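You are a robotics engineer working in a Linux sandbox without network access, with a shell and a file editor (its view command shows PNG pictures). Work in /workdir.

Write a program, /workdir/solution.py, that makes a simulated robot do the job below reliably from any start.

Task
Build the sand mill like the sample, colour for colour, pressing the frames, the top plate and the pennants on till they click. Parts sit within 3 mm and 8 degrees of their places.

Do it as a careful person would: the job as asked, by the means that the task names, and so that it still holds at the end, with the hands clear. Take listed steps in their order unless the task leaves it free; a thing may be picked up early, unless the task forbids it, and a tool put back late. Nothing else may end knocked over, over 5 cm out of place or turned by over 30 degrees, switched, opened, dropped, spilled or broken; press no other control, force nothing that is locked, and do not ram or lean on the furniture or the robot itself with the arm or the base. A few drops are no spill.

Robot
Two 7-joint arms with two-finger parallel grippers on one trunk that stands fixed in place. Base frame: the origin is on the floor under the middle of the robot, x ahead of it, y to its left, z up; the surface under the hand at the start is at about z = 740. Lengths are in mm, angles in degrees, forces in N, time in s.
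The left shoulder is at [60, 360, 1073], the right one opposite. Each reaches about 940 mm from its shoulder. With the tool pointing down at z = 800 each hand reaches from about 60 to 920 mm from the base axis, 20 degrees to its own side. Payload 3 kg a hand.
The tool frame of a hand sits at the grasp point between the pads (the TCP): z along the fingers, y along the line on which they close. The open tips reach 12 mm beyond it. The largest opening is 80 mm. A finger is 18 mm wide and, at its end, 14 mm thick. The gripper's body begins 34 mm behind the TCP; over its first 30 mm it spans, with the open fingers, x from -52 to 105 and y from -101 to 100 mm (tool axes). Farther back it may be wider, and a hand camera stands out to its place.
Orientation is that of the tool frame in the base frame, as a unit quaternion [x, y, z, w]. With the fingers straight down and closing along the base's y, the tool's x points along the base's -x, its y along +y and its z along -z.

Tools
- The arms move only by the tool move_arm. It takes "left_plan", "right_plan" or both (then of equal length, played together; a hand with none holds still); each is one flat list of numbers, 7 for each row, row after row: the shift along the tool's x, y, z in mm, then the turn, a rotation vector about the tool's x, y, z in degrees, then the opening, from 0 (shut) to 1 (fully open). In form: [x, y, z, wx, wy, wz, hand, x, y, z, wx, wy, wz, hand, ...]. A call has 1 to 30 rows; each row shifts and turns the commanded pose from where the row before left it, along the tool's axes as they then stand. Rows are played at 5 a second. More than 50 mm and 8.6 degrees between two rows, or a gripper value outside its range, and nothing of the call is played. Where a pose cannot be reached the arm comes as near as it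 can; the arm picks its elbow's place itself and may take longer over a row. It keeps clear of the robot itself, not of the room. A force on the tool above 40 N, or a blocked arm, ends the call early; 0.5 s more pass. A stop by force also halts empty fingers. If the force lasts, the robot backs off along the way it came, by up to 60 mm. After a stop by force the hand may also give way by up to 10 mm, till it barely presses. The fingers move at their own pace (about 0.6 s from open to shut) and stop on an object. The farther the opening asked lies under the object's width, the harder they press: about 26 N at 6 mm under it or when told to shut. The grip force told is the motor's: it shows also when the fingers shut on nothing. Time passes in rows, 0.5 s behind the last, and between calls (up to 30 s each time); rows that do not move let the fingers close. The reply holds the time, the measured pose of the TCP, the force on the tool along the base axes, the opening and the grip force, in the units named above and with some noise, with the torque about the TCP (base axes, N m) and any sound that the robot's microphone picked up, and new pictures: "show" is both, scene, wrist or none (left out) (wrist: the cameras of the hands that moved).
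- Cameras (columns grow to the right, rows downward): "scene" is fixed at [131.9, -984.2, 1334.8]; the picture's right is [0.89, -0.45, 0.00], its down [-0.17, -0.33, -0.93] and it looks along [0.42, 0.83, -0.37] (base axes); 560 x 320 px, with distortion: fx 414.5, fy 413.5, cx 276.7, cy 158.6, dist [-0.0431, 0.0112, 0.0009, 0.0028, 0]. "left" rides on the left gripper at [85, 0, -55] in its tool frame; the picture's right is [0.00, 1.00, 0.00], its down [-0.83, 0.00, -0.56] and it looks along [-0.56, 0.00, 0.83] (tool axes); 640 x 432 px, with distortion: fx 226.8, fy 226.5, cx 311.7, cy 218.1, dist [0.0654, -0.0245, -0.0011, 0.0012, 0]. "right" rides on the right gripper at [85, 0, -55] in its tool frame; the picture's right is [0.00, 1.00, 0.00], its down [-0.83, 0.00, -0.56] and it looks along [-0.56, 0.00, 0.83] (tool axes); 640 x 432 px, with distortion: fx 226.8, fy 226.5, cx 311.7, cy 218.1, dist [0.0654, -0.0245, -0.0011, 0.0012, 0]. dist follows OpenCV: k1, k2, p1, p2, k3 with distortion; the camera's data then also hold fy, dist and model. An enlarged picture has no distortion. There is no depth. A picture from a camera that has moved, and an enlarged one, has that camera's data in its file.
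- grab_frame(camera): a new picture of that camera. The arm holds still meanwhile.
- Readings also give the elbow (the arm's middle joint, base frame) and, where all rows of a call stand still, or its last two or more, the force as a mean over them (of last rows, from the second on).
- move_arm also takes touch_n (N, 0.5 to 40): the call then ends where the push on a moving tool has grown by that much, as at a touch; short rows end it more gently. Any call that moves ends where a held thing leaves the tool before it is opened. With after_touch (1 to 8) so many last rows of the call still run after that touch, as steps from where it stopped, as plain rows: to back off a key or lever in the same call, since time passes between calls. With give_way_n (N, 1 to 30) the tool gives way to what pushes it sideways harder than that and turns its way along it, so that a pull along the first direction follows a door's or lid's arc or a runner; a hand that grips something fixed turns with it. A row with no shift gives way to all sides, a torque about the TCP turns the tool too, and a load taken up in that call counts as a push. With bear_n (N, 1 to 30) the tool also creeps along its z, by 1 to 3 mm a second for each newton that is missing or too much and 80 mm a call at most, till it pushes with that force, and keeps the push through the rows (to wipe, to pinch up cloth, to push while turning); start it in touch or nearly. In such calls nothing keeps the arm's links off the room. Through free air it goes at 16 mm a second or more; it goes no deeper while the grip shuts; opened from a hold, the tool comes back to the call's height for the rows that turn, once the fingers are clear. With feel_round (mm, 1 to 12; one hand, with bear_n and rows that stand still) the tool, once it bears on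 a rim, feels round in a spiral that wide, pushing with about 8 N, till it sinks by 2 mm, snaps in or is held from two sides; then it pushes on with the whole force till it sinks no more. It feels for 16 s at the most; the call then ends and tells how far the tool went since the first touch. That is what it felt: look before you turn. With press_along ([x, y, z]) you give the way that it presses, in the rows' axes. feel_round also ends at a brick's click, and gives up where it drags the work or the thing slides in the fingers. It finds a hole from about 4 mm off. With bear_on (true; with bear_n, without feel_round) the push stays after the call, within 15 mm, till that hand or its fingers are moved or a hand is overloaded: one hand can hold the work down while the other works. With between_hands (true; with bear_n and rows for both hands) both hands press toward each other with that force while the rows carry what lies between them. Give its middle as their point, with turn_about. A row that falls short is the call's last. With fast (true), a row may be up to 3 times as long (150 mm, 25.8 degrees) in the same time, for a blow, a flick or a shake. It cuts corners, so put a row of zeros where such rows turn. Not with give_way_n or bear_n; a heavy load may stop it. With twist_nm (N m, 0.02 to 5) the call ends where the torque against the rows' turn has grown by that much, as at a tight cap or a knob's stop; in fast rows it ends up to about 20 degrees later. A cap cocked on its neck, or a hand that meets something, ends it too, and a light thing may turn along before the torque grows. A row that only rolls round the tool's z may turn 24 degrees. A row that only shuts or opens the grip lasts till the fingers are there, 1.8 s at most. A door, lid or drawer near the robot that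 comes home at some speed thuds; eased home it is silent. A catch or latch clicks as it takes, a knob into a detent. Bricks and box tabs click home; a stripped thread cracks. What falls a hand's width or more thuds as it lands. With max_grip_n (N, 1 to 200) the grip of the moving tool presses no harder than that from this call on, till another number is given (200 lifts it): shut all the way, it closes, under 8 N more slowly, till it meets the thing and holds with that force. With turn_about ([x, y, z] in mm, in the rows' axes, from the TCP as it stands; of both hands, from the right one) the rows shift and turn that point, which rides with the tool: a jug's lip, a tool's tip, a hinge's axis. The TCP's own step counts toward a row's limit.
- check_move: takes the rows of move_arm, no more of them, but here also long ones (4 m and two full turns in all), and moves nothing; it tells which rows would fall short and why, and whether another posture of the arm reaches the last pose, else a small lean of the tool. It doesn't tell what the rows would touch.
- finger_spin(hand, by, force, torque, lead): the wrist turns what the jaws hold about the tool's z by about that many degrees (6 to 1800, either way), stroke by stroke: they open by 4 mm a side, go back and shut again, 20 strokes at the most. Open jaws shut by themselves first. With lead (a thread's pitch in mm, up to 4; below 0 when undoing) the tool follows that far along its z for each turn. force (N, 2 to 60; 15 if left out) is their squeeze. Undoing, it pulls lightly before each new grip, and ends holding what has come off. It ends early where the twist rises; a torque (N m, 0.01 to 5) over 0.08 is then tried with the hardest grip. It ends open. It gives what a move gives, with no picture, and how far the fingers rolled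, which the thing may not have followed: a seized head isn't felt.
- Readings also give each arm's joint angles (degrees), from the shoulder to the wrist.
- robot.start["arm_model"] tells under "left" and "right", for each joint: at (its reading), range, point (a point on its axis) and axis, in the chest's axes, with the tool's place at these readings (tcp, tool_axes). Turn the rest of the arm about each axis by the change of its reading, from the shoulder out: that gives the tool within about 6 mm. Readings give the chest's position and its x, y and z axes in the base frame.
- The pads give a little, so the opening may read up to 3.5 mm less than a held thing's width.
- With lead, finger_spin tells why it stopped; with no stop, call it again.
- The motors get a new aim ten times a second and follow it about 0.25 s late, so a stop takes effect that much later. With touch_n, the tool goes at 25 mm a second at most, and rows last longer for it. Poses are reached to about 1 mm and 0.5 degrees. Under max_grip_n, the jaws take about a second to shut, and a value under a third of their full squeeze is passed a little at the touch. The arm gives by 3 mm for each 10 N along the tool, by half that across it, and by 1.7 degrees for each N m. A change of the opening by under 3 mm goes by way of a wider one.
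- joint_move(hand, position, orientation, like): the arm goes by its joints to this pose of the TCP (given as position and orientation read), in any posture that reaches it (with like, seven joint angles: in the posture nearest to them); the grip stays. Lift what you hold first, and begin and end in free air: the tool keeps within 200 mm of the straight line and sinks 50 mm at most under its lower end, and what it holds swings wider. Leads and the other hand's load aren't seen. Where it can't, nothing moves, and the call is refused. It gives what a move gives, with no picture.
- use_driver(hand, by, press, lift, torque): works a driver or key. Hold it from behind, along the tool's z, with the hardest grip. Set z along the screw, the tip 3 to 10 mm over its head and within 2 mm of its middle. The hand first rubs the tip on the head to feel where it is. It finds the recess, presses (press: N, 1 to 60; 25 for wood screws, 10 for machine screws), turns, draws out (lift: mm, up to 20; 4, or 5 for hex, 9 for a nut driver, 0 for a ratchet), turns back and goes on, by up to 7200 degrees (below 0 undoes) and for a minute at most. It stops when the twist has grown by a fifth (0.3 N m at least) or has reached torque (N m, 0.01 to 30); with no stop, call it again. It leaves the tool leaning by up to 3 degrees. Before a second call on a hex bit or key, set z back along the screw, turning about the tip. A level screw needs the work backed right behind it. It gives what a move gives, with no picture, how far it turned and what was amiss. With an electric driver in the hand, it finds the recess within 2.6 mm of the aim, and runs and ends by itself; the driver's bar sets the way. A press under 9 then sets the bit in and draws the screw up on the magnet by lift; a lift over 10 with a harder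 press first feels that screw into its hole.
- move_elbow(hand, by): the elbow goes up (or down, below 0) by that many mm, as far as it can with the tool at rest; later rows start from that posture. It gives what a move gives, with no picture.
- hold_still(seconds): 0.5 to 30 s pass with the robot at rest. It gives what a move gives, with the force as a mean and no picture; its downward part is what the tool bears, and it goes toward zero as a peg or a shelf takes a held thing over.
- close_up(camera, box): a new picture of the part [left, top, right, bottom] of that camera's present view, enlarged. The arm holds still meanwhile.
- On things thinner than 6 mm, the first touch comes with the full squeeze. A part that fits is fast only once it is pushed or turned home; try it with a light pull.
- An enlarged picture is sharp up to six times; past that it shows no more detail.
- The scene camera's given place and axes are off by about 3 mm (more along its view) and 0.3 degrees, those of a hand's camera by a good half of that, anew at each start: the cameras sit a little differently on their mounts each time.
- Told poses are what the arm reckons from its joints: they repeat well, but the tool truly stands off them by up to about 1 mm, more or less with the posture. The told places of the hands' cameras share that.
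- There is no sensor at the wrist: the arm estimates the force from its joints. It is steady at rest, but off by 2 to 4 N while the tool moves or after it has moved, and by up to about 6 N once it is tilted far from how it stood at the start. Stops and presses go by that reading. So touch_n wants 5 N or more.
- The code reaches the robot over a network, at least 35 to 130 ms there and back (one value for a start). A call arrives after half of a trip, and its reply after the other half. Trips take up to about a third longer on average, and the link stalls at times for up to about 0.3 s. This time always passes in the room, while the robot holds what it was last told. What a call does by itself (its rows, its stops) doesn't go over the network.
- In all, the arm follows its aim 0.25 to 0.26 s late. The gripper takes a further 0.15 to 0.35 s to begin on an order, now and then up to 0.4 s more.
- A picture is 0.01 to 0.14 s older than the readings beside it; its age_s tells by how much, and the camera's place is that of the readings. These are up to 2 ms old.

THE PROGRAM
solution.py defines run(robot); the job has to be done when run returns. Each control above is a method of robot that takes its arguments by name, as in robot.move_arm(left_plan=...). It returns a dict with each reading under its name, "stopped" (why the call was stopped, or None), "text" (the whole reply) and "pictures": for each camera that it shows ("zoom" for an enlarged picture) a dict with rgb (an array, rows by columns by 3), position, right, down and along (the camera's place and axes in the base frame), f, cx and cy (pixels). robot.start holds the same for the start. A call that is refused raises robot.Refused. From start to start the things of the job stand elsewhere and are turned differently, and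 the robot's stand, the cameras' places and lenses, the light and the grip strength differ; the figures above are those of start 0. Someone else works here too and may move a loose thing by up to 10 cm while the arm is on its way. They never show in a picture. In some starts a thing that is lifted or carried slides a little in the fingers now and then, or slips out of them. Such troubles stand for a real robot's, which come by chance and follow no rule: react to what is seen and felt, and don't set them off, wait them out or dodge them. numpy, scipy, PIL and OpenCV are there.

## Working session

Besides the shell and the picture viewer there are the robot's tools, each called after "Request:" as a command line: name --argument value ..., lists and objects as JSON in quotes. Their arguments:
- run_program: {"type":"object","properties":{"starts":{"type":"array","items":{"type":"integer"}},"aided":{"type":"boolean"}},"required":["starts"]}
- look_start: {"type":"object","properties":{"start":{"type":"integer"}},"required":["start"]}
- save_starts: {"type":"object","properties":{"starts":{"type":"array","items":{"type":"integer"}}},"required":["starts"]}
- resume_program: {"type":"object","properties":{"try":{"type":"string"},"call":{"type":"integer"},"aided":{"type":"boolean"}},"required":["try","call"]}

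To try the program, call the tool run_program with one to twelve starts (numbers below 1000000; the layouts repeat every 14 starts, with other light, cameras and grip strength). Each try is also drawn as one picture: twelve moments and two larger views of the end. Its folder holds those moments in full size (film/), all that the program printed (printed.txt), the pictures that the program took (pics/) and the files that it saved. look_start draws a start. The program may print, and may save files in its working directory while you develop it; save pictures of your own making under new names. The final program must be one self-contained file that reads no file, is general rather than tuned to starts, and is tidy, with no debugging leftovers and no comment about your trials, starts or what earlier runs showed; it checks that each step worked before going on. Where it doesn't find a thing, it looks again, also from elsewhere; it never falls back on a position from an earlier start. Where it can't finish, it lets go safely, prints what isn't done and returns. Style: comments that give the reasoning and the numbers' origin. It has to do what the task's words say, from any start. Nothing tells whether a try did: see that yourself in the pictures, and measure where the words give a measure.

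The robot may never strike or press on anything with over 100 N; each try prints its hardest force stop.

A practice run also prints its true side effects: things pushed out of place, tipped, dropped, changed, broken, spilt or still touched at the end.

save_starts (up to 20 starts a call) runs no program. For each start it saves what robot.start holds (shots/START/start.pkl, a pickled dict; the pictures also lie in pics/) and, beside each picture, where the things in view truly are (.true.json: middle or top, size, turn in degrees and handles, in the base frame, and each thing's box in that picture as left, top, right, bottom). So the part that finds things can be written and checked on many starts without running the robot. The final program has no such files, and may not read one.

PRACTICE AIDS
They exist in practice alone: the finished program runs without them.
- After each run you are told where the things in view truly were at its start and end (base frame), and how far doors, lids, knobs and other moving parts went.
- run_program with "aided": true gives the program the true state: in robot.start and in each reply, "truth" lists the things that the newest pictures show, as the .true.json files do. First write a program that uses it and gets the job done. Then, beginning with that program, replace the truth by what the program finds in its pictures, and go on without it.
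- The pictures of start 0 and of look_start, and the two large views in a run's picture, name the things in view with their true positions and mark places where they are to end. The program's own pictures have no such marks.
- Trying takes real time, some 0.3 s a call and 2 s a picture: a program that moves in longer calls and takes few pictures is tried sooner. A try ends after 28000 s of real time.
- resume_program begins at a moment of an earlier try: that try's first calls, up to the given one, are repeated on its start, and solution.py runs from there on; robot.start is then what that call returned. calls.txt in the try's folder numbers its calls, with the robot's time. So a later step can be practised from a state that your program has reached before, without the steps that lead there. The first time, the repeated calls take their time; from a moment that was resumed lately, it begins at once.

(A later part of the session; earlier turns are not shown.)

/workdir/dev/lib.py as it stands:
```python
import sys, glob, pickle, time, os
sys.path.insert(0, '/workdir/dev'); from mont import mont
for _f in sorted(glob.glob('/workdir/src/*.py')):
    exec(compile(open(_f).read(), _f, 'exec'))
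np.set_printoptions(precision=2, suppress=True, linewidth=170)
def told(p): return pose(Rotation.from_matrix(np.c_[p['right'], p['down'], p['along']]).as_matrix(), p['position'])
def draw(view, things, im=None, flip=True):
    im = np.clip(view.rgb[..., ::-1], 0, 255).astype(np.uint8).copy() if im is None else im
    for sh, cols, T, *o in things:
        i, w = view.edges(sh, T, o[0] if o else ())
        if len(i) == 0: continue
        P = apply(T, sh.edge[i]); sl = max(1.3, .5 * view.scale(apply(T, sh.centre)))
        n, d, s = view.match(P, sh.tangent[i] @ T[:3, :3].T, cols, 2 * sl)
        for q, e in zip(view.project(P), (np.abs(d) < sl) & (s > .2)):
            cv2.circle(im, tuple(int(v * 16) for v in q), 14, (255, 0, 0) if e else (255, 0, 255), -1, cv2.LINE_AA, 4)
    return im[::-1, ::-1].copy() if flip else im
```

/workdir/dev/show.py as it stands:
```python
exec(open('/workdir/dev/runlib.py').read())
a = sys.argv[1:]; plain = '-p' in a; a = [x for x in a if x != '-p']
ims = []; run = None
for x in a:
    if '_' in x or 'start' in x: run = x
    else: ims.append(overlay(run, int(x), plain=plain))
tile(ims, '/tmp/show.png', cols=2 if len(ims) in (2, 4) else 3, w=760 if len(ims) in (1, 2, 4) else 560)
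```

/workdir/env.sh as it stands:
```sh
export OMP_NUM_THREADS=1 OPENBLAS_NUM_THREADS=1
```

```bash
cd /workdir && sed -n 301,560p src/h_job.py
```

```text
    def joints_open(self):
        """How many of the joints that were pressed are open now, by the sounds of their shutting and opening."""
        return sum(p.pressed for p in self.parts) - self.times_heard('snap') + self.times_heard('pop')

    def feel_down(self, kind, target):
        """Takes the held part down into its seat, but not so far that it clicks; says whether it got in."""
        arm, inside = self.arm, kind.inside
        arm.go(raised(target, kind.entry + 7), step=15, touch_n=10)
        while True:
            aside, above = (arm.tool - target)[:2, 3], (arm.tool - target)[2, 3]
            if arm.lag > (1.3 if above < inside else 2) or above < (inside if kind.clicks else -4):
                return above < inside
            # The arm stops up to 1 mm beside its aim; that is made up for as long as the part has play.
            free = (1, 1) if above > kind.entry + 1 else (kind is WHEEL, 0)
            arm.nudge(*(-0.7 * aside * free), -np.clip(above / 6, 1 if kind.clicks else 1.2, 2.5))

    def lower(self, part, target):
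        """Says whether the part got into its seat.  One that slides down in the fingers on the way
        seems to stop short, and may even click home; if it were lifted then, the mill would come too."""
        snaps = self.times_heard('snap')
        try:
            inside = self.feel_down(part.kind, target)
            self.arm.go(self.arm.tool)               # eases off the push
        except Touch:
            if self.times_heard('snap') == snaps or not part.kind.clicks:
                raise
            inside = True
        part.pressed = part.kind.clicks and self.times_heard('snap') > snaps
        return inside or part.pressed

    def seat(self, part, move):
        """A part that catches on a rim is lifted and tried a little aside; dragging it would pop joints."""
        arm, kind, target = self.arm, part.kind, move.put
        for offset in SEAT_OFFSETS:
            self.travel(target)
            if not self.measure_held():
                raise Trouble('it cannot be made out in the fingers')
            base_seen = self.measure_base(part.base)
            place = alike(kind, part.place, move.put @ self.held)
            target = place @ inv(self.held)
            if kind is WHEEL:                        # share the room between the walls with the fingers
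                tips = apply(target, finger_points(arm.gap)) - place[:3, 3]
                along = [-DISC_X, DISC_X, *tips[tips[:, 2] < FRAME_HEIGHT - AXLE_Z] @ place[:3, 0]]
                target = shift(-np.clip((min(along) + max(along)) / 2, -1.7, 1.7) * place[:3, 0]) @ target
            hand = np.vstack([arm.body, finger_points(arm.gap + 1)])
            if self.relief_for(part).depth(raised(target, 3)[None], hand, 0)[0] > 0 and (
                    norm(turn_between(target, move.put)) > 5 or norm((target - move.put)[:3, 3]) > 5):
                raise Trouble('it has slipped too far in the fingers')
            if self.lower(part, shift(apply(turn(Z, heading(target[:3, 0])), offset)) @ target):
                part.done = True
                self.let_go(arm.gap)
                part.pose = part.place if kind.axis is None else place
                # The seats leave under 3 mm of play, and let nothing but a pennant turn by much.
                return self.check(part, 4, 5 if kind is PENNANT else 7)
            arm.go(raised(target, kind.entry + 15), step=10)
            if not base_seen:
                raise Trouble(f'the {part.base} under it cannot be made out')
        raise Trouble('it would not go into its seat')

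    def check(self, part, distance, degrees):
        """Looks whether a part sits in its place within these bounds."""
        kind, others = part.kind, self.things(part)
        view = self.arm.look_at(*part.thing, 10)
        T = fit_seated(view, kind, part.colours, part.pose, others)
        score = support(view, kind.shape, part.colours, T, others)
        if score is not None and not (score > LIKELY and close_to(kind, T, part.place, distance, degrees)):
            part.done, part.pose = False, T if score > LIKELY else None
            raise Trouble('it does not sit right')

    def reach(self, options):
        """Takes an empty hand to the cheapest of these (cost, arm, pose, opening) that it can get to."""
        relief = Relief(self.things())
        for _, arm, tool, opening in (options[k] for k in cheapest([o[0] for o in options], 30)):
            self.use(arm)
            route = relief.route(arm, arm.tool, tool, opening)
            if route and arm.short_at(route) is None:
                arm.opening = opening
                arm.follow(route)
                return tool
        raise Trouble('it is out of reach for pressing')

    def bear_down(self, centred):
        """Creeps down till something clicks; says whether it did.

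        A click takes about 4 N.  The push ends at 12 N, or at 7.5 N where it levers on the joints below.
        """
        snaps, lowest = self.times_heard('snap'), self.arm.tool[2, 3] - 9
        while self.arm.lag < (6 if centred else 3.7) and self.arm.tool[2, 3] > lowest:
            self.arm.nudge(0, 0, -0.7)
            if self.times_heard('snap') > snaps:
                return True
        return False

    def press(self, part):
        """Presses on a part with the fingertips.  Were it gripped, its jump at the click could jerk the
        joints below open."""
        presses, relief, options = presses_of(part.kind), self.relief_for(part), []
        for arm in self.arms:
            tools, cost = (a[0] for a in presses.costs(relief, arm, part.kind, [part.pose]))
            options += [(cost[i, k] + presses.dislikes[k] + norm(turn_between(arm.tool, tools[i, k])) / 100
                         + (arm is not self.arm), arm, raised(tools[i, k], 30), presses.widths[k])
                        for i, k in np.ndindex(cost.shape)]
        hover = self.reach(options)
        self.arm.go(raised(hover, -20), step=15, touch_n=10)
        self.arm.go(raised(hover, -25))
        part.pressed |= self.bear_down(part.kind is not PENNANT) or self.joints_open() < 0
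        self.arm.go(hover, step=15)

    def press_from_front(self, part):
        """Presses on a part that is built over: a frame gripped by its walls, the plate on its ends."""
        relief, options = Relief(self.things()), []
        points = [(0, -25, 28)] if part.kind is PLATE else [(0, -22, 15), (0, -22, 41)]
        for arm, point, side, lean in itertools.product(self.arms, points, SIDES, (60, 71)):
            tool = part.pose @ hand_pose(point, 90 * side, lean * side)
            if relief.depth(tool[None], arm.body, 0)[0] < 0:
                before = shift(0, -45, 0) @ tool
                options.append((relief.costs(arm, before[None], 70)[0], arm, before, WIDEST))
        before = self.reach(options)
        arm, tool = self.arm, shift(0, 45, 0) @ before
        arm.go(tool, step=10, touch_n=10)
        if part.kind is FRAME:
            arm.open_to(0)
        self.bear_down(False)
        arm.go(arm.tool)
        arm.open_to(WIDEST)
        arm.go(tool, before, step=10)

    def shut_joints(self):
        """A joint that has popped open clicks again only under a push on its own part, so all are tried."""
        for part in self.parts:
            if part.pressed and self.joints_open() > 0:
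                self.attempt(part, self.press if part is self.top() or part.kind is PENNANT
                             else self.press_from_front)

    def set_down(self, part, put, held):
        self.travel(put)
        self.measure_held()
        tool = put @ held @ inv(alike(part.kind, self.held, held))
        hand = np.vstack([self.arm.body, finger_points(self.arm.gap + 2 * TIGHT_PLAY)])
        relief = Relief(self.things())
        if relief.depth(tool[None], hand, 0)[0] > 8:  # it has slipped, and the hand cannot make up for that
            tool = put
        points = np.vstack([hand, apply(self.held, part.kind.shape.hull)])
        tool = raised(tool, min(40, relief.depth(tool[None], points, 0)[0] + 0.5))
        with contextlib.suppress(Touch):             # on a free spot, that is the board
            self.arm.go(raised(tool, 6), step=15, touch_n=10)
            self.arm.go(tool, step=3)
        self.let_go(self.arm.gap)
        part.shifts += 1
        self.measure(part)

    def carry_out(self, part, move):
        self.failed.append(move.pick)                # till it has worked
        self.pick_up(part, move)
        self.failed[-1] = move.put
        if move.seats:
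            self.seat(part, move)
        else:
            self.set_down(part, move.put, move.held)
        self.failed.pop()

    def recover(self):
        """Lifts the hand clear and empties it, on a free spot if it still holds something."""
        arm, part, relief = self.arm, self.load, Relief(self.things())
        arm.wait(1)
        arm.play([T for T in (raised(arm.tool, height) for height in (10, 20, 30))
                  if relief.depth(T[None], arm.body, 0, PLATE_Z - 6)[0] < 10] or [arm.tool])
        if self.holding():
            grasp = Grasps([(inv(self.held), arm.gap, 0)])
            for goals, later in self.places_aside(part, arm.tool[:3, 3]):
                puts, cost = grasp.costs(relief, arm, part.kind, goals)
                for k in cheapest((cost + later[:, None, None]).ravel(), 3):
                    if self.holding():
                        with contextlib.suppress(Trouble):
                            return self.set_down(part, puts.reshape(-1, 4, 4)[k], self.held)
        if self.load:
            part.last_seen, self.load = arm.tool[:3, 3], None
            arm.open_to(arm.gap + 10)

    # The whole job

    def attempt(self, part, step):
        """Does one step with a part; if it goes wrong, leaves the hand empty and clear."""
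        try:
            step(part)
            return True
        except Trouble as trouble:
            print(f'{part}: {trouble}')
            part.troubles[str(trouble)] += 1
            with contextlib.suppress(Trouble):
                self.recover()
            return False

    def advance(self, part):
        if part.pose is None:
            self.search(part)
        if not part.done and close_to(part.kind, part.pose, part.place, 2.5, 5):   # it has fallen into place
            part.done, part.pose = True, part.place if part.kind.axis is None else part.pose
        if not part.done:
            self.carry_out(*self.next_move(part))
        elif not part.finished:
            self.press(part)
            if not part.pressed:
                raise Trouble('it did not click')

    def inspect(self):
        """Looks whether the parts that lie open on the mill have stayed there.  Says whether all have."""
        built_on = [p.base for p in self.parts if p.done and p.kind.clicks]
        lying = [p for p in self.parts
                 if p.done and not p.pressed and not (p.kind in (PAN, WHEEL) and p.base in built_on)]
        with contextlib.suppress(Trouble):
            self.go_to_lookout(BEFORE_MILL)
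            for part in lying:
                with contextlib.suppress(Trouble):
                    self.check(part, 6, 12)          # from so far off, only a knock shows
        return all(p.done for p in lying)

    def next_part(self):
        return next((p for p in self.parts if p.base.done and not p.finished and not p.given_up), None)

    def build(self):
        self.find_foot()
        self.survey()
        for part in self.parts:
            if part.pose is None:
                self.attempt(part, self.search)
        pops = 0
        for _ in range(150):
            part = self.next_part()
            if part is None and self.inspect():
                break
            if part and not self.attempt(part, self.advance):
                self.look_round(part)
                self.inspect()
            while pops < min(20, self.times_heard('pop')):
                pops = self.times_heard('pop')
                self.shut_joints()
        self.use(None)

    def left_undone(self):
        return ([f'the {p} is not {"pressed home" if p.done else "in its place"}' for p in self.parts if not p.finished]
                + ['a joint of the tower has popped open'] * (self.joints_open() > 0))


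def run(robot):
    builder = Builder(robot)
    try:
        builder.build()
    except (Trouble, robot.Refused) as trouble:
        print('Stopped:', trouble)
        if builder.arm:
            with contextlib.suppress(Trouble, robot.Refused):
                builder.recover()
    undone = builder.left_undone()
    print('Not done: ' + '; '.join(undone) if undone else 'The sand mill is built.')
```

```bash
cd /workdir && . ./env.sh && cat runs/035_start75/log.txt | cut -c1-220; cat runs/035_start75/printed.txt | cut -c1-200; python3 dev/show.py -p 035_start75 1 2 3 4 5 6 7
```

```text
[0s c0 p0] foot mounts [ 2.8  0.5 -2.1] [-0.1  1.2  1.4]
[0s c1 p1] [ 25. 148.  18.] yaw105 pitch26 roll-9 80.0
[158s c3 p2] [ 25. 149.  19.] yaw105 pitch26 roll-10 65.1 [-1.   0.9  4.4]
[159s c5 p3] [ 24. 149.  19.] yaw105 pitch26 roll-10 53.0 [-1.4  1.3  5.3]
[160s c7 p4] [ 25. 149.  19.] yaw105 pitch26 roll-10 41.3 [-2.   0.6  6.1]
[161s c9 p5] [ 25. 149.  20.] yaw105 pitch26 roll-10 29.6 [-2.5 -0.2  7.9]
[163s c11 p6] [ 25. 149.  21.] yaw105 pitch26 roll-10 17.2 [-1.6  0.1  7.9]
[164s c13 p7] [ 25. 148.  17.] yaw105 pitch26 roll-10 0.0 [-2.4  0.6  2.5]
[164s c13 p7] !! Stopped: x
[164s c13 p7] !! Not done: the purple pail is not in its place; the blue frame is not in its place; the yellow wheel is not in its place; the red frame is not in its place; the pink wheel is not in its place; the green f
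[164s c13 p7] END cpu 0
```

View /tmp/show.png

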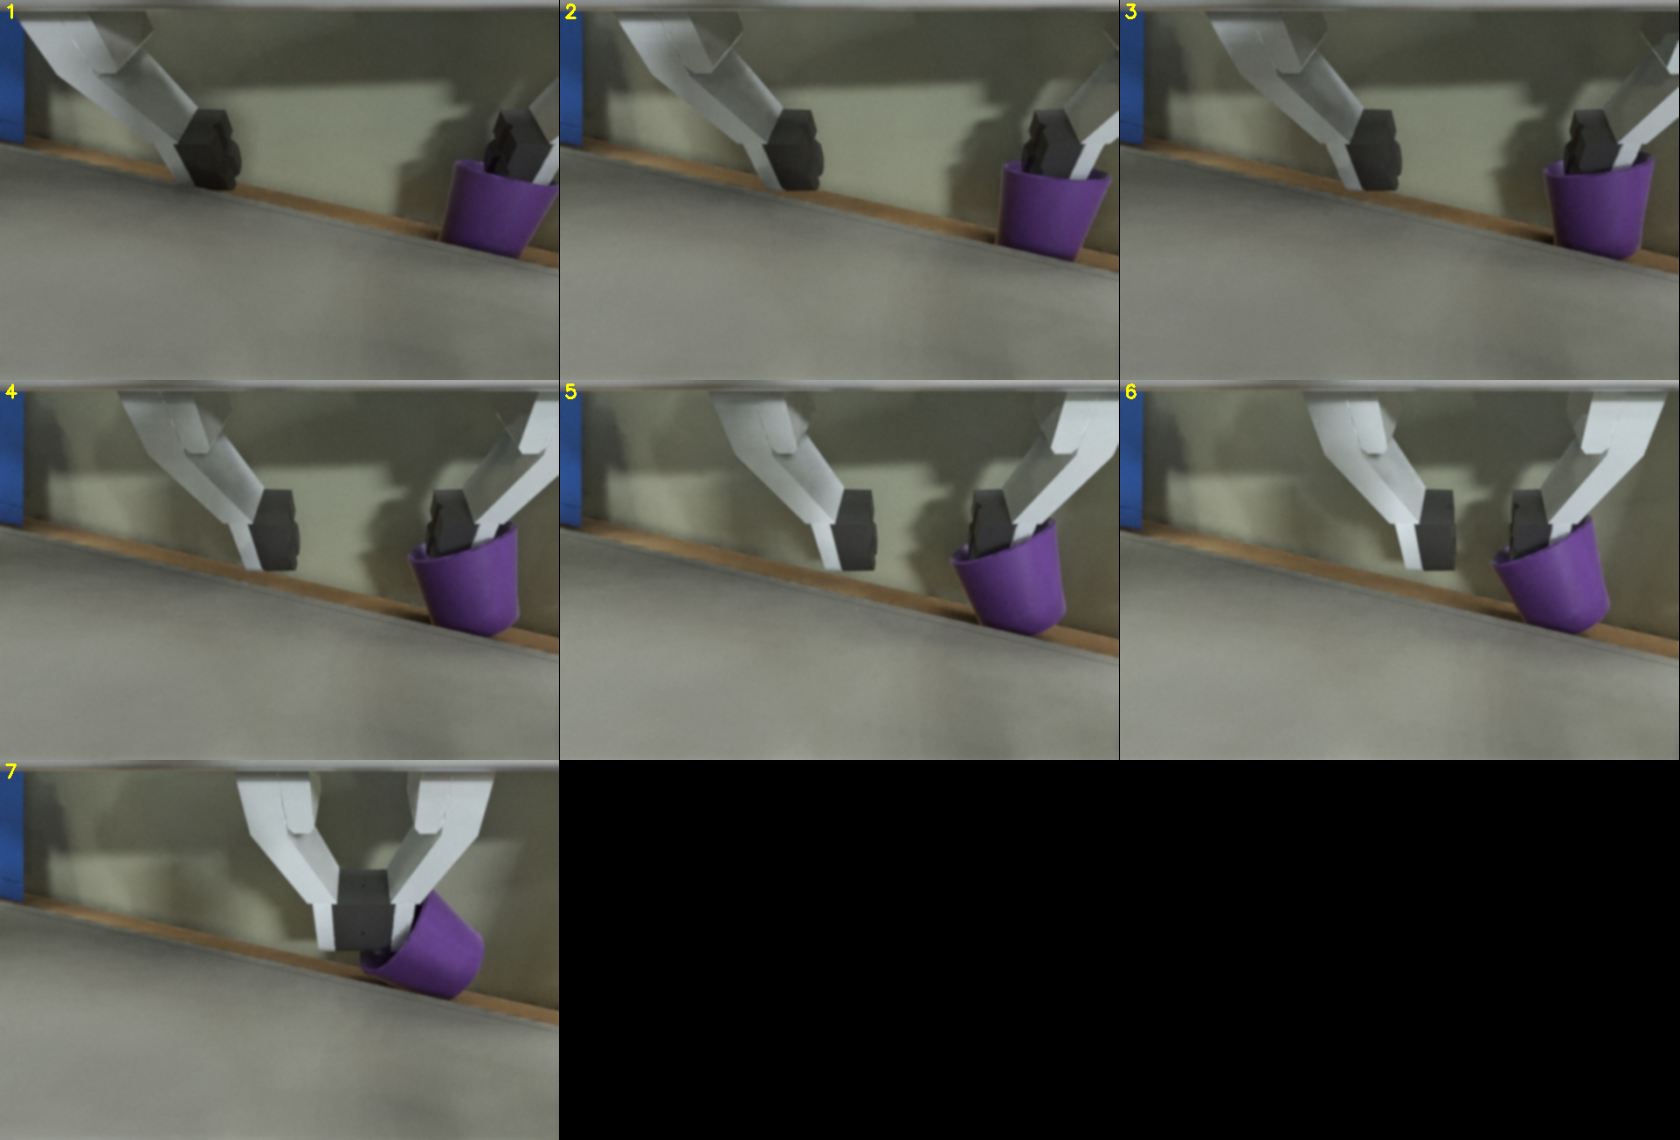

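```bash
cd /workdir && cat dev/runlib.py && cat dev/hooks.py && for r in 026 029 032_start47 033_start61 034_start75; do grep -h "pail" runs/$r*/log.txt | grep -i "move\|slide" | cut -c1-220 | grep "w5" ; done
```

```text
exec(open('/workdir/dev/lib.py').read())
def load(run, n):
    run = run if os.path.isdir(run) else sorted(glob.glob(f'/workdir/runs/{run}*'))[0]
    d = pickle.load(open(f'{run}/v{n:03d}.pkl', 'rb'))
    f = sorted(glob.glob(f'{run}/pics/*_zoom.png'), key=lambda s: int(os.path.basename(s).split('_')[0]))[n - 1]
    pic = dict(d['pic'], rgb=cv2.imread(f)[..., ::-1])
    v = View(pic, d['camera'], d['gains'], list(zip([FINGER, FINGER, PALM], d['hand'])))
    parts = mill_parts()
    for p, T, dn in zip(parts, d['poses'], d['done']): p.pose, p.done = T, dn
    d['parts'] = parts; d['tool'] = d['hand'][2] if d['hand'] else None
    d['loadpart'] = None if d['load'] is None else parts[1 + d['load']]
    smp = [(p.kind.shape, shift(SAMPLE_AT) @ p.design) for p in parts]
    d['things'] = lambda *but: FIXTURES + smp + [p.thing for p in parts if p.pose is not None and p not in but]
    return v, d
def overlay(run, n, nxt=True, plain=False):
    v, d = load(run, n)
    e = d
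    if nxt:
        try: e = load(run, n + 1)[1]
        except Exception: pass
    th = [(p.kind.shape, p.colours, p.pose, e['things'](p)) for p in e['parts'] if p.pose is not None and (d['load'] is None or p is not e['parts'][1 + d['load']])]
    if d['load'] is not None:
        th.append((d['loadpart'].kind.shape, d['loadpart'].colours, d['tool'] @ e['held']))
    im = draw(v, [] if plain else th)
    cv2.putText(im, f'{n}', (5, 20), 0, .7, (0, 255, 255), 2)
    return im
def tile(ims, path, cols=3, w=620):
    h = max(int(i.shape[0] * w / i.shape[1]) for i in ims); h = min(h, w)
    out = np.zeros((h * ((len(ims) + cols - 1) // cols), w * min(cols, len(ims)), 3), np.uint8)
    for k, i in enumerate(ims):
        s = min(w / i.shape[1], h / i.shape[0]); i = cv2.resize(i, None, fx=s, fy=s, interpolation=cv2.INTER_AREA)
        out[k // cols * h:k // cols * h + i.shape[0], k % cols * w:k % cols * w + i.shape[1]] = i
    cv2.imwrite(path, out)
class FakeRobot:
    Refused = Exception
    def __init__(self): self.start = pickle.load(open(sorted(glob.glob('/workdir/shots/*/start.pkl'))[0], 'rb'))
    def check_move(self, **k): return dict(text='')
def builder(d):
    b = Builder(FakeRobot())
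    for p, T, dn in zip((b.foot, *b.parts), d['poses'], d['done']): p.pose, p.done = T, dn
    for a in b.arms: a.work = d['work']
    b.load = None if d['load'] is None else b.parts[d['load']]; b.held = d['held']
    return b
def fmtt(T): return f'{T[:3, 3].round()} yaw{heading(-T[:3, 0]):.0f} pitch{np.degrees(np.arcsin(-T[2, 0])):.0f} roll{np.degrees(np.arcsin(T[2, 1])):.0f}'
def fmt(T): return 'None' if T is None else f'{T[:3, 3]} y{heading(T[:3, 0]):.1f} t{angle(T[:3, 2], Z):.1f}'


# ---- development hooks (not part of the final program) ----
import time as _time, pickle as _pickle, traceback as _tb
np.set_printoptions(precision=1, suppress=True, linewidth=200)
_S = dict(b=None, n=0, t=0, calls=0, t0=_time.process_time(), truth={})
_log = open('log.txt', 'w')
def log(*a): _log.write(f"[{_S['t']:.0f}s c{_S['calls']} p{_S['n']}] " + ' '.join(map(str, a)) + '\n'); _log.flush()
_print = print
def print(*a): log('!!', *a)
def fmt(T): return 'None' if T is None else f'{T[:3, 3]} y{heading(T[:3, 0]):.1f} t{angle(T[:3, 2], Z):.1f}'
def fmtt(T): return f'{T[:3, 3].round()} yaw{heading(-T[:3, 0]):.0f} pitch{np.degrees(np.arcsin(-T[2, 0])):.0f} roll{np.degrees(np.arcsin(T[2, 1])):.0f}'
def _wrap(cls, name):
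    def deco(f):
        old = getattr(cls, name); setattr(cls, name, lambda self, *a, **k: f(old, self, *a, **k))
    return deco
@_wrap(Arm, 'take')
def _(old, self, reply):
    old(self, reply); _S['t'] = reply.get('time_s', _S['t']); _S['calls'] += 1
    if reply.get('heard'): log('  heard', reply['heard'])
    if reply.get('stopped') or 'joint' in str([v for k, v in reply.items() if 'reach' in k]) or 'short by' in reply['text']: log('  STOP', self.side, reply['stopped'], [v for k, v in reply.items() if 'reach' in k], fmtt(self.tool), self.read('joint angles'))
    if reply.get('truth') and reply.get('pictures'): _S['truth'] = reply['truth']
    if f'{self.side}_joint angles' in reply: _Q.append((self.side, self.work, self.tool, self.read('joint angles'), self.read('elbow')))
_Q = []
@_wrap(Arm, 'short_at')
def _(old, self, poses):
    r = old(self, poses); _S['calls'] += 1
    if r is not None: log('  short at', r, 'of', len(poses), self.side, fmtt(poses[r]), 'cost', self.posture(poses[r][None])[0], 'twist %.0f' % self.twist(poses[r]), _S.get('why'))
    return r
@_wrap(View, '__init__')
def _(old, self, picture, camera, gains=1.0, hand=()):
    old(self, picture, camera, gains, hand); _S['n'] += 1; _S['view'] = self; b = _S['b']
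    _pickle.dump(dict(pic={k: picture[k] for k in ('f', 'cx', 'cy')}, camera=camera, gains=gains, hand=[T for _, T in hand], work=b.arms[0].work, truth=_S['truth'],
                      poses=[p.pose for p in (b.foot, *b.parts)], done=[p.done for p in (b.foot, *b.parts)], load=b.load and b.parts.index(b.load), held=b.held), open(f"v{_S['n']:03d}.pkl", 'wb'))
def terr(part, T):
    if T is None or not _S['truth']: return ''
    c = apply(T, part.kind.shape.centre); W = inv(_S['b'].arms[0].work)
    e = [c - apply(W, t['centre']) for t in _S['truth'] if t['name'].startswith(part.colours[-1]) and t['name'].endswith(part.kind.name)]
    return f'err{min(e, key=norm)}' if e else ''
@_wrap(Bench, 'identify')
def _(old, self, view, parts, near, reach):
    t = _time.process_time(); r = old(self, view, parts, near, reach); log('  identify', near.round(), reach, '->', r[2], '%.2f' % r[0], fmt(r[1]), terr(r[2], r[1]), '%.1fs' % (_time.process_time() - t)); return r
@_wrap(Bench, 'centre_on')
def _(old, self, foot): old(self, foot); log('foot', fmt(foot), 'mounts', *[(a.mount - CAMERA)[:3, 3] for a in self.arms])
@_wrap(Bench, 'read_sample')
def _(old, self): old(self); log('sample', *[p.colours[0] for p in self.parts[2:8]])
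@_wrap(Bench, 'measure')
def _(old, self, part):
    P = part.pose; r = old(self, part); T = part.pose
    log('  measure', part, fmt(T), '' if T is None else f'moved{(T - P)[:3, 3]} s{likeness(_S["view"], part.kind, part.colours, T, self.things(part)):.2f}', terr(part, T)); return r
@_wrap(Bench, 'measure_held')
def _(old, self):
    P = self.held; r = old(self); part = self.load; T = alike(part.kind, self.held, P)
    log('  held d', (T - P)[:3, 3], P[:3, :3] @ turn_between(P, T), 'gap', self.arm.gap, f's{likeness(_S["view"], part.kind, part.colours, self.arm.tool @ self.held):.2f}', terr(part, self.arm.tool @ T)); return r
@_wrap(Bench, 'measure_base')
def _(old, self, base):
    P = base.pose; r = old(self, base); o = self.things(base) + ([(self.load.kind.shape, self.arm.tool @ self.held)] if self.load else [])
    log('  base', base, fmt(base.pose), 'd', (base.pose - P)[:3, 3], 's%.2f' % (support(_S['view'], base.kind.shape, base.colours, base.pose, o) or -1), terr(base, base.pose)); return r
@_wrap(Builder, 'lower')
def _(old, self, kind, target):
    c = _S['calls']; r = old(self, kind, target); log('  lower', r, 'off', (self.arm.tool - target)[:3, 3], 'F', self.arm.read('ft_force'), 'calls', _S['calls'] - c); return r
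@_wrap(Builder, 'carry_out')
def _(old, self, part, move):
    log('MOVE', part, 'seat' if move.seats else 'ASIDE', move.arm.side, 'cost %.1f w%.0f s%.0f' % (move.cost, move.width, move.slide), fmtt(move.pick), '->', fmtt(move.put)); return old(self, part, move)
@_wrap(Builder, '__init__')
def _(old, self, robot): _S['b'] = self; old(self, robot)
_run = run
def run(robot):
    cm = robot.check_move
    def check(**k):
        r = cm(**k); _S['why'] = r['text'][r['text'].find('('):][:110]; return r
    try: robot.check_move = check
    except Exception: pass
    try: _run(robot)
    except Exception: log('CRASH', _tb.format_exc())
    log('END cpu %.0f' % (_time.process_time() - _S['t0'])); _pickle.dump(_Q, open('joints.pkl', 'wb'))
@_wrap(Builder, 'bear_down')
def _(old, self, part):
    c = _S['calls']; _S['trace'] = []
    try: return old(self, part)
    finally: log('  press', part, self.arm.side, fmtt(self.arm.tool), 'calls', _S['calls'] - c, *_S['trace'][-2:]); _S['trace'] = None
@_wrap(Arm, 'nudge')
def _(old, self, *v):
    old(self, *v)
    if _S.get('trace') is not None: _S['trace'].append('z%.1f/lag%.1f/F%s' % (self.tool[2, 3], (self.tool - self.aim)[2, 3], self.read('ft_force').round().astype(int)))
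@_wrap(Builder, 'check')
def _(old, self, part, *a):
    global close_to
    ct = close_to
    def spy(kind, A, B, *b): log('  check', part, (apply(A, kind.shape.centre) - apply(B, kind.shape.centre)), turn_between(alike(kind, A, B), B), 's%.2f' % support(_S['view'], kind.shape, part.colours, A, self.things(part))); return ct(kind, A, B, *b)
    close_to = spy
    try: return old(self, part, *a)
    except Trouble: log('  CHECK FAILED', part); raise
    finally: close_to = ct
[127s c84 p40] MOVE purple pail ASIDE right cost 40.3 w5 s19 [ 36. 154.  20.] yaw97 pitch30 roll-9 -> [  99. -114.   35.] yaw135 pitch30 roll0
[104s c75 p36] MOVE purple pail ASIDE right cost 43.7 w5 s27 [ 29. 152.  18.] yaw98 pitch25 roll-9 -> [  73. -106.   35.] yaw120 pitch30 roll0
[138s c91 p42] MOVE purple pail ASIDE right cost 49.6 w5 s34 [ 21. 152.  17.] yaw98 pitch25 roll-9 -> [  73. -106.   35.] yaw120 pitch30 roll0
[137s c93 p40] MOVE purple pail ASIDE right cost 21.1 w5 s0 [-98. 154.  23.] yaw105 pitch30 roll0 -> [-133.   71.   35.] yaw105 pitch30 roll0
[136s c92 p40] MOVE purple pail ASIDE right cost 40.4 w5 s19 [ 36. 154.  20.] yaw98 pitch30 roll-9 -> [  97. -112.   35.] yaw120 pitch30 roll0
[119s c74 p36] MOVE purple pail ASIDE right cost 44.1 w5 s27 [ 29. 156.  19.] yaw97 pitch30 roll-9 -> [  73. -106.   35.] yaw120 pitch30 roll0
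[142s c93 p40] MOVE purple pail ASIDE right cost 40.0 w5 s34 [ 25. 148.  17.] yaw105 pitch25 roll-9 -> [  91. -112.   35.] yaw120 pitch30 roll0
```

```bash
cd /workdir && cat src/e_arm.py
```

```text
# ----------------------------------------------------------------------------------------------
# The arms
# ----------------------------------------------------------------------------------------------

CAMERA = pose(np.array([(0, 1, 0), (-0.8271, 0, -0.5621), (-0.5621, 0, 0.8271)]).T, (85, 0, -55))
WIDEST = 80
WRIST_BACK, WRIST_ASIDE = 207, 88                    # the wrist's middle from the TCP, by the arm model
FINGER = Shape([prism([(13, -40), (27, -40), (26, -20), (15, -3), (14, 12), (0, 12), (0, -4), (5, -5), (12.5, -17)],
                      -10, 10, axis=0)])
PALM = Shape([block((-20, 21), (-101, 101), (-60, -33.5))], spacing=20)
# The left gripper in its tool frame, as measured with the other hand's camera: palm, the box behind
# it, camera, camera rod, knob, cable and wrist.  The right gripper is its mirror image.
BODY = [np.array([[(18, -102, z), (middle, 0, z), (end, y, z), (-end, y, z), (-middle, 0, z), (-18, -102, z)]
                  for z, middle, end, y in ((-100, 31, 27, 97), (-34, 19, 18, 100))]),
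        block((-52, -20), (-16, 16), (-83, -43)), apply(CAMERA, block((-13, 13), (-13, 13), (-24, 0))),
        prism([(-102, 28), (-92, 28), (-69, 84), (-80, 84)], -5, 5, axis=1),
        block((-35, 35), (0, 89), (-143, -102)), block((-6, 6), (-104, 0), (-126, -82)),
        lathe([(45, -165), (45, -95)], sides=12)]
BODY_POINTS = surface_points(triangles_of(BODY), 8)


class Trouble(Exception):
    """A step did not go as planned."""


class Touch(Trouble):
    """The hand, or what it holds, has met something."""


def hand_pose(position, yaw, lean=0):
    """Fingers down, the camera looking towards `yaw`; a lean points the fingers that way, too."""
    return shift(position) @ turn(Z, yaw) @ turn(Y, 180 - lean)


def raised(T, height):
    return shift(0, 0, height) @ T


def between(A, B, step, degrees):
    """Poses from after A up to B, at most so far apart."""
    count = int(max(norm(B[:3, 3] - A[:3, 3]) / step, norm(turn_between(A, B)) / degrees)) + 1
    return [blend(A, B, (k + 1) / count) for k in range(count)]


def rows_along(poses, step):
    return [T for A, B in zip(poses, poses[1:]) if not np.allclose(A, B, atol=1e-3)
            for T in between(A, B, step, 8)] or poses[:1]


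def plan_rows(poses, gap):
    return [float(number) for A, B in zip(poses, poses[1:])
            for number in (*(inv(A) @ B)[:3, 3], *turn_between(A, B), min(1, gap / WIDEST))]


class PadEdges:
    """Those edges of the black pads that the hand's camera sees, in the form that `fit` takes."""

    def __init__(self, gap):
        lines = np.array([[(9, 9.45, -3.6), (9, 9.45, 8.2)], [(9, 3, 9.7), (9, 8.7, 9.7)],
                          [(-9, 2, -5.1), (-9, 5.5, -5.1)]]) + (0, gap / 2, 0)
        lines = np.vstack([lines, lines * (1, -1, 1)])
        self.edge = np.vstack([np.linspace(a, b, 20) for a, b in lines])
        self.tangent = np.repeat(unit(lines[:, 1] - lines[:, 0]), 20, axis=0)
        self.length, self.centre = np.ones(len(self.edge)), np.zeros(3)

    def edges_seen(self, eye):
        return np.arange(len(self.edge)), True


class Arm:
    """One arm with its gripper and camera.  All poses are in the work frame."""

    def __init__(self, robot, side, work):
        self.robot, self.side, self.work = robot, side, work
        self.reading = dict(robot.start)
        self.lens = robot.start['pictures'][side]
        self.mount, self.gains = CAMERA, np.ones(3)
        self.mirror = 1 if side == 'left' else -1
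        self.body = BODY_POINTS * (1, self.mirror, 1)
        self.aim, self.opening = self.tool, WIDEST   # what the arm was last told
        self.heard = ''                              # all sounds so far
        model = robot.start['arm_model'][side]
        self.shoulder_in_base = np.add(robot.start['chest position'], model['point'][1])
        # The arms mirror each other, so their last joints count in opposite senses.
        sense = -np.sign(np.dot(model['axis'][6], model['tool_axes'][2]))
        self.twist_range = sorted(sense * np.array(model['range'][6]))
        self.easy_joints = list(model['at'])

    def read(self, name):
        return np.array(self.reading[f'{self.side}_{name}'], float)

    @property
    def tool(self):
        rotation = Rotation.from_quat(self.read('orientation')).as_matrix()
        return inv(self.work) @ pose(rotation, self.read('position'))

    @property
    def gap(self):
        return float(self.read('finger_gap'))

    @property
    def lag(self):
        """How far the tool is held up over its aim: 1 mm for about 2 N, and steadier than the told force."""
        return (self.tool - self.aim)[2, 3]

    @property
    def flipped(self):
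        """Passing through nearly straight, the wrist may roll over to the forearm's other side."""
        return abs(self.read('joint angles')[4]) > 90

    @property
    def shoulder(self):
        return apply(inv(self.work), self.shoulder_in_base)

    @property
    def rest(self):
        """A pose close before the shoulder, where the hand is out of the other arm's way."""
        return inv(self.work) @ hand_pose(self.shoulder_in_base * (1, 0.95, 1) + (210, 0, 7), 0)

    # Reach

    def lowest_at(self, positions):
        """Near the shoulder the hand stays as high as at rest, since the elbow folds no farther."""
        return self.rest[2, 3] - 350 * ramp(norm((positions - self.shoulder)[:, :2]), 290, 430)

    def forearm(self, wrists):
        """Its direction with the elbow on top.  By the arm model, the upper arm is 327 and the forearm
        393 mm long, and the forearm's axis misses the elbow by 12 degrees."""
        span, outward = norm(wrists - self.shoulder)[..., None], unit(wrists - self.shoulder)
        dip = np.arccos(np.clip((span ** 2 + 393 ** 2 - 327 ** 2) / (2 * span * 393), -1, 1)) + np.radians(12)
        return outward * np.cos(dip) - unit(square_to(Z, outward)) * np.sin(dip)

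    def inward(self, positions, axes):
        """The side of the tool's axis on which the wrist sits: about where the forearm comes from.

        Where the wrist is nearly straight, the arm rather swings its elbow and keeps to the shoulder's side.
        """
        flanges = positions - WRIST_BACK * axes
        back = unit(square_to((self.shoulder - flanges) * (1, 1, 0), axes))
        return unit(0.6 * back - square_to(self.forearm(flanges + WRIST_ASIDE * back), axes))

    def twist(self, tools):
        """About the last joint's angle in these poses, anticlockwise as seen from above."""
        inward = self.inward(tools[..., :3, 3], tools[..., :3, 2])
        x, y = (dot(tools[..., :3, k], inward) for k in (0, 1))
        middle = np.mean(self.twist_range)
        return middle + wrap(np.degrees(np.arctan2(y, x)) - middle)

    def posture(self, tools):
        """How awkward each pose is (infinite if out of reach), and points along wrist and forearm.

        The last two points are where the wrist's hub gets to if the elbow has drifted either way.
        """
        axes = tools[:, :3, 2]
        inward = self.inward(tools[:, :3, 3], axes)
        sideways = self.mirror * np.cross(inward, axes)          # the forearm holds the wrist from this side
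        flange = tools[:, :3, 3] - WRIST_BACK * axes
        wrist = flange + WRIST_ASIDE * inward
        span, forearm = norm(wrist - self.shoulder), self.forearm(wrist)
        back = unit(square_to((self.shoulder - flange) * (1, 1, 0), axes))
        bend = np.degrees(np.arcsin(-dot(forearm, back)))
        spare = np.ptp(self.twist_range) / 2 - np.abs(self.twist(tools) - np.mean(self.twist_range))
        cost = (4 * ramp(span, 680, 712) ** 2 + 2 * ramp(spare, 35, 8) + ramp(spare, 160, 0) / 2
                + 4 * ramp(dot(inward, back), 0.87, 0.5))
        cost[(span > 712) | (spare < 8) | (bend < -24)] = np.inf
        links = [flange, wrist, wrist - 90 * forearm, wrist - 200 * forearm, wrist - 90 * forearm + 70 * sideways]
        hubs = [wrist + 85 * sideways + k * (inward - sideways) for k in (0, -28, 28)]
        return cost, np.stack(links + hubs, axis=1)

    def way(self, A, B):
        """Poses from after A to B on a straight line, turning the way that the last joint allows."""
        twists = self.twist(A), self.twist(B)
        count = int(max(abs(twists[1] - twists[0]), angle(A[:3, 2], B[:3, 2])) / 40) + 1
        poses = []
        for share in np.arange(1, count) / count:
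            position, axis = ((A + share * (B - A))[:3, k] for k in (3, 2))
            axis = unit(axis)
            x = apply(turn(axis, -np.interp(share, (0, 1), twists)), self.inward(position, axis))
            poses.append(pose(np.c_[x, np.cross(axis, x), axis], position))
        return poses + [B]

    def short_at(self, poses):
        """Asks the robot about a run of poses; gives the index of the first that it cannot reach."""
        rows = plan_rows([self.aim] + poses[:30], self.opening)
        try:
            text = self.robot.check_move(**{f'{self.side}_plan': rows})['text']
        except self.robot.Refused:
            return None
        short = re.search(r'fall short: row (\d+)', text)
        return int(short[1]) - 1 if short else None

    # Moving

    def take(self, reply):
        self.reading.update(reply)
        self.heard += str(reply.get('heard') or '')

    def play(self, poses, **options):
        """Moves through the poses, one to a row.  Gives the reason if it ended early."""
        for k in range(0, len(poses), 30):
            rows = plan_rows([self.aim] + poses[k:k + 30], self.opening)
            reply = self.robot.move_arm(**{f'{self.side}_plan': rows}, **options)
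            self.take(reply)
            if reply['stopped'] or 'out of reach' in reply['text']:
                self.aim = self.tool
                return reply['stopped'] or 'out of reach'
            self.aim = poses[k:k + 30][-1]
        return None

    def go(self, *poses, step=40, **options):
        """Moves through free air, easing into the last pose."""
        rows = rows_along([self.aim, *poses], step)
        rows[-1:] = between(([self.aim] + rows)[-2], rows[-1], 20, 4)
        ended = self.play(rows, **options)
        if ended:
            raise (Touch if 'force' in ended else Trouble)(ended)
        self.aim = self.tool                         # so that small errors do not add up

    def nudge(self, *vector):
        """Shifts the aim while in touch with something; the arm then acts as a spring."""
        ended = self.play([shift(*vector) @ self.aim])
        if ended:
            raise Trouble(ended)

    def open_to(self, gap):
        self.opening = min(gap, WIDEST)
        ended = self.play([self.aim] * 2)
        if ended:
            raise Trouble(ended)

    def raise_elbow(self):
        """The elbow drifts aside from move to move, but the room for the arm is reckoned with it on top."""
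        outward = apply(self.work @ self.tool, -WRIST_BACK * Z) - self.shoulder_in_base
        if abs((self.read('elbow') - self.shoulder_in_base) @ unit(np.cross(outward, Z))) > 55:
            self.take(self.robot.move_elbow(hand=self.side, by=200))
            self.aim = self.tool

    def follow(self, route, step=45):
        """Goes along a route in stages, so that the elbow cannot drift far."""
        rows = rows_along([self.aim, *route], step)
        for stage in np.array_split(rows, len(rows) // 12 + 1):
            self.go(*stage, step=48)
            self.raise_elbow()

    def unwind(self):
        """Frees a flipped wrist: straight up, then by the joints to the rest pose."""
        self.play(between(self.tool, raised(self.tool, (self.rest - self.tool)[2, 3]), 40, 8))
        rest = self.work @ self.rest
        try:
            self.take(self.robot.joint_move(hand=self.side, position=rest[:3, 3].tolist(), like=self.easy_joints,
                                            orientation=Rotation.from_matrix(rest[:3, :3]).as_quat().tolist()))
        except self.robot.Refused:
            raise Trouble('the wrist is locked') from None
        self.aim = self.tool

    def wait(self, seconds):
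        self.take(self.robot.hold_still(seconds=seconds))

    # Looking

    def look(self, points):
        """An enlarged picture of the part of the camera's view in which these points lie."""
        tool = self.tool
        seen = apply(inv(tool @ self.mount), points)
        flat = np.clip(seen[:, :2] / np.maximum(seen[:, 2:], 10), -1.4, 1.4)
        k1, k2 = self.lens.get('dist', (0, 0))[:2]
        flat *= np.polyval((k2, k1, 1), norm(flat) ** 2)[:, None]
        pixels = flat * self.lens['f'] + (self.lens['cx'], self.lens['cy'])
        size = np.array(self.lens['rgb'].shape[1::-1])
        half = np.clip(np.ptp(pixels, axis=0), size / 6, size) / 2     # sharp up to six times
        middle = np.clip((pixels.min(axis=0) + pixels.max(axis=0)) / 2, half, size - half)
        box = [int(v) for v in (*(middle - half), *(middle + half))]
        reply = self.robot.close_up(camera=self.side, box=box)
        self.take(reply)
        hand = [(FINGER, tool @ turn(Z, a) @ shift(0, self.gap / 2, 0)) for a in (0, 180)]
        return View(reply['pictures']['zoom'], tool @ self.mount, self.gains, hand + [(PALM, tool)])

    def look_at(self, shape, T, margin):
        corners = apply(T, shape.hull)
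        return self.look(np.vstack([corners + margin * s * axis for s in SIDES for axis in (X, Y, Z)]))

    def calibrate(self):
        """The camera sits up to 3 mm off its stated place; the pads in its picture tell by how much."""
        pads, tool = PadEdges(self.gap), self.tool
        view = self.look(apply(tool, np.vstack([pads.edge * 1.15 + 6 * s * Z for s in SIDES])))
        view.hand = []
        seen = fit(view, pads, ('black',), tool, (), (3, 3, 3, 0.001, 0.001, 0.001),
                   (6, 5, 3, 2, 1.2, 0.8, 0.5))
        error = (inv(tool) @ seen)[:3, 3]
        if support(view, pads, ('black',), seen) > 0.5:
            self.mount = shift(-error) @ self.mount

    def balance(self):
        """Takes out the camera's colour cast by the grey of the board."""
        view = self.look_at(BOARDS, pose(), 0)
        board = view.rgb[view.outline([(BOARDS, pose())]) > 0]
        if len(board) > 5000:
            grey = np.median(board, axis=0) / BOARD_GREY
            self.gains = np.clip(self.gains * grey.mean() / grey, 0.75, 1.3)
```

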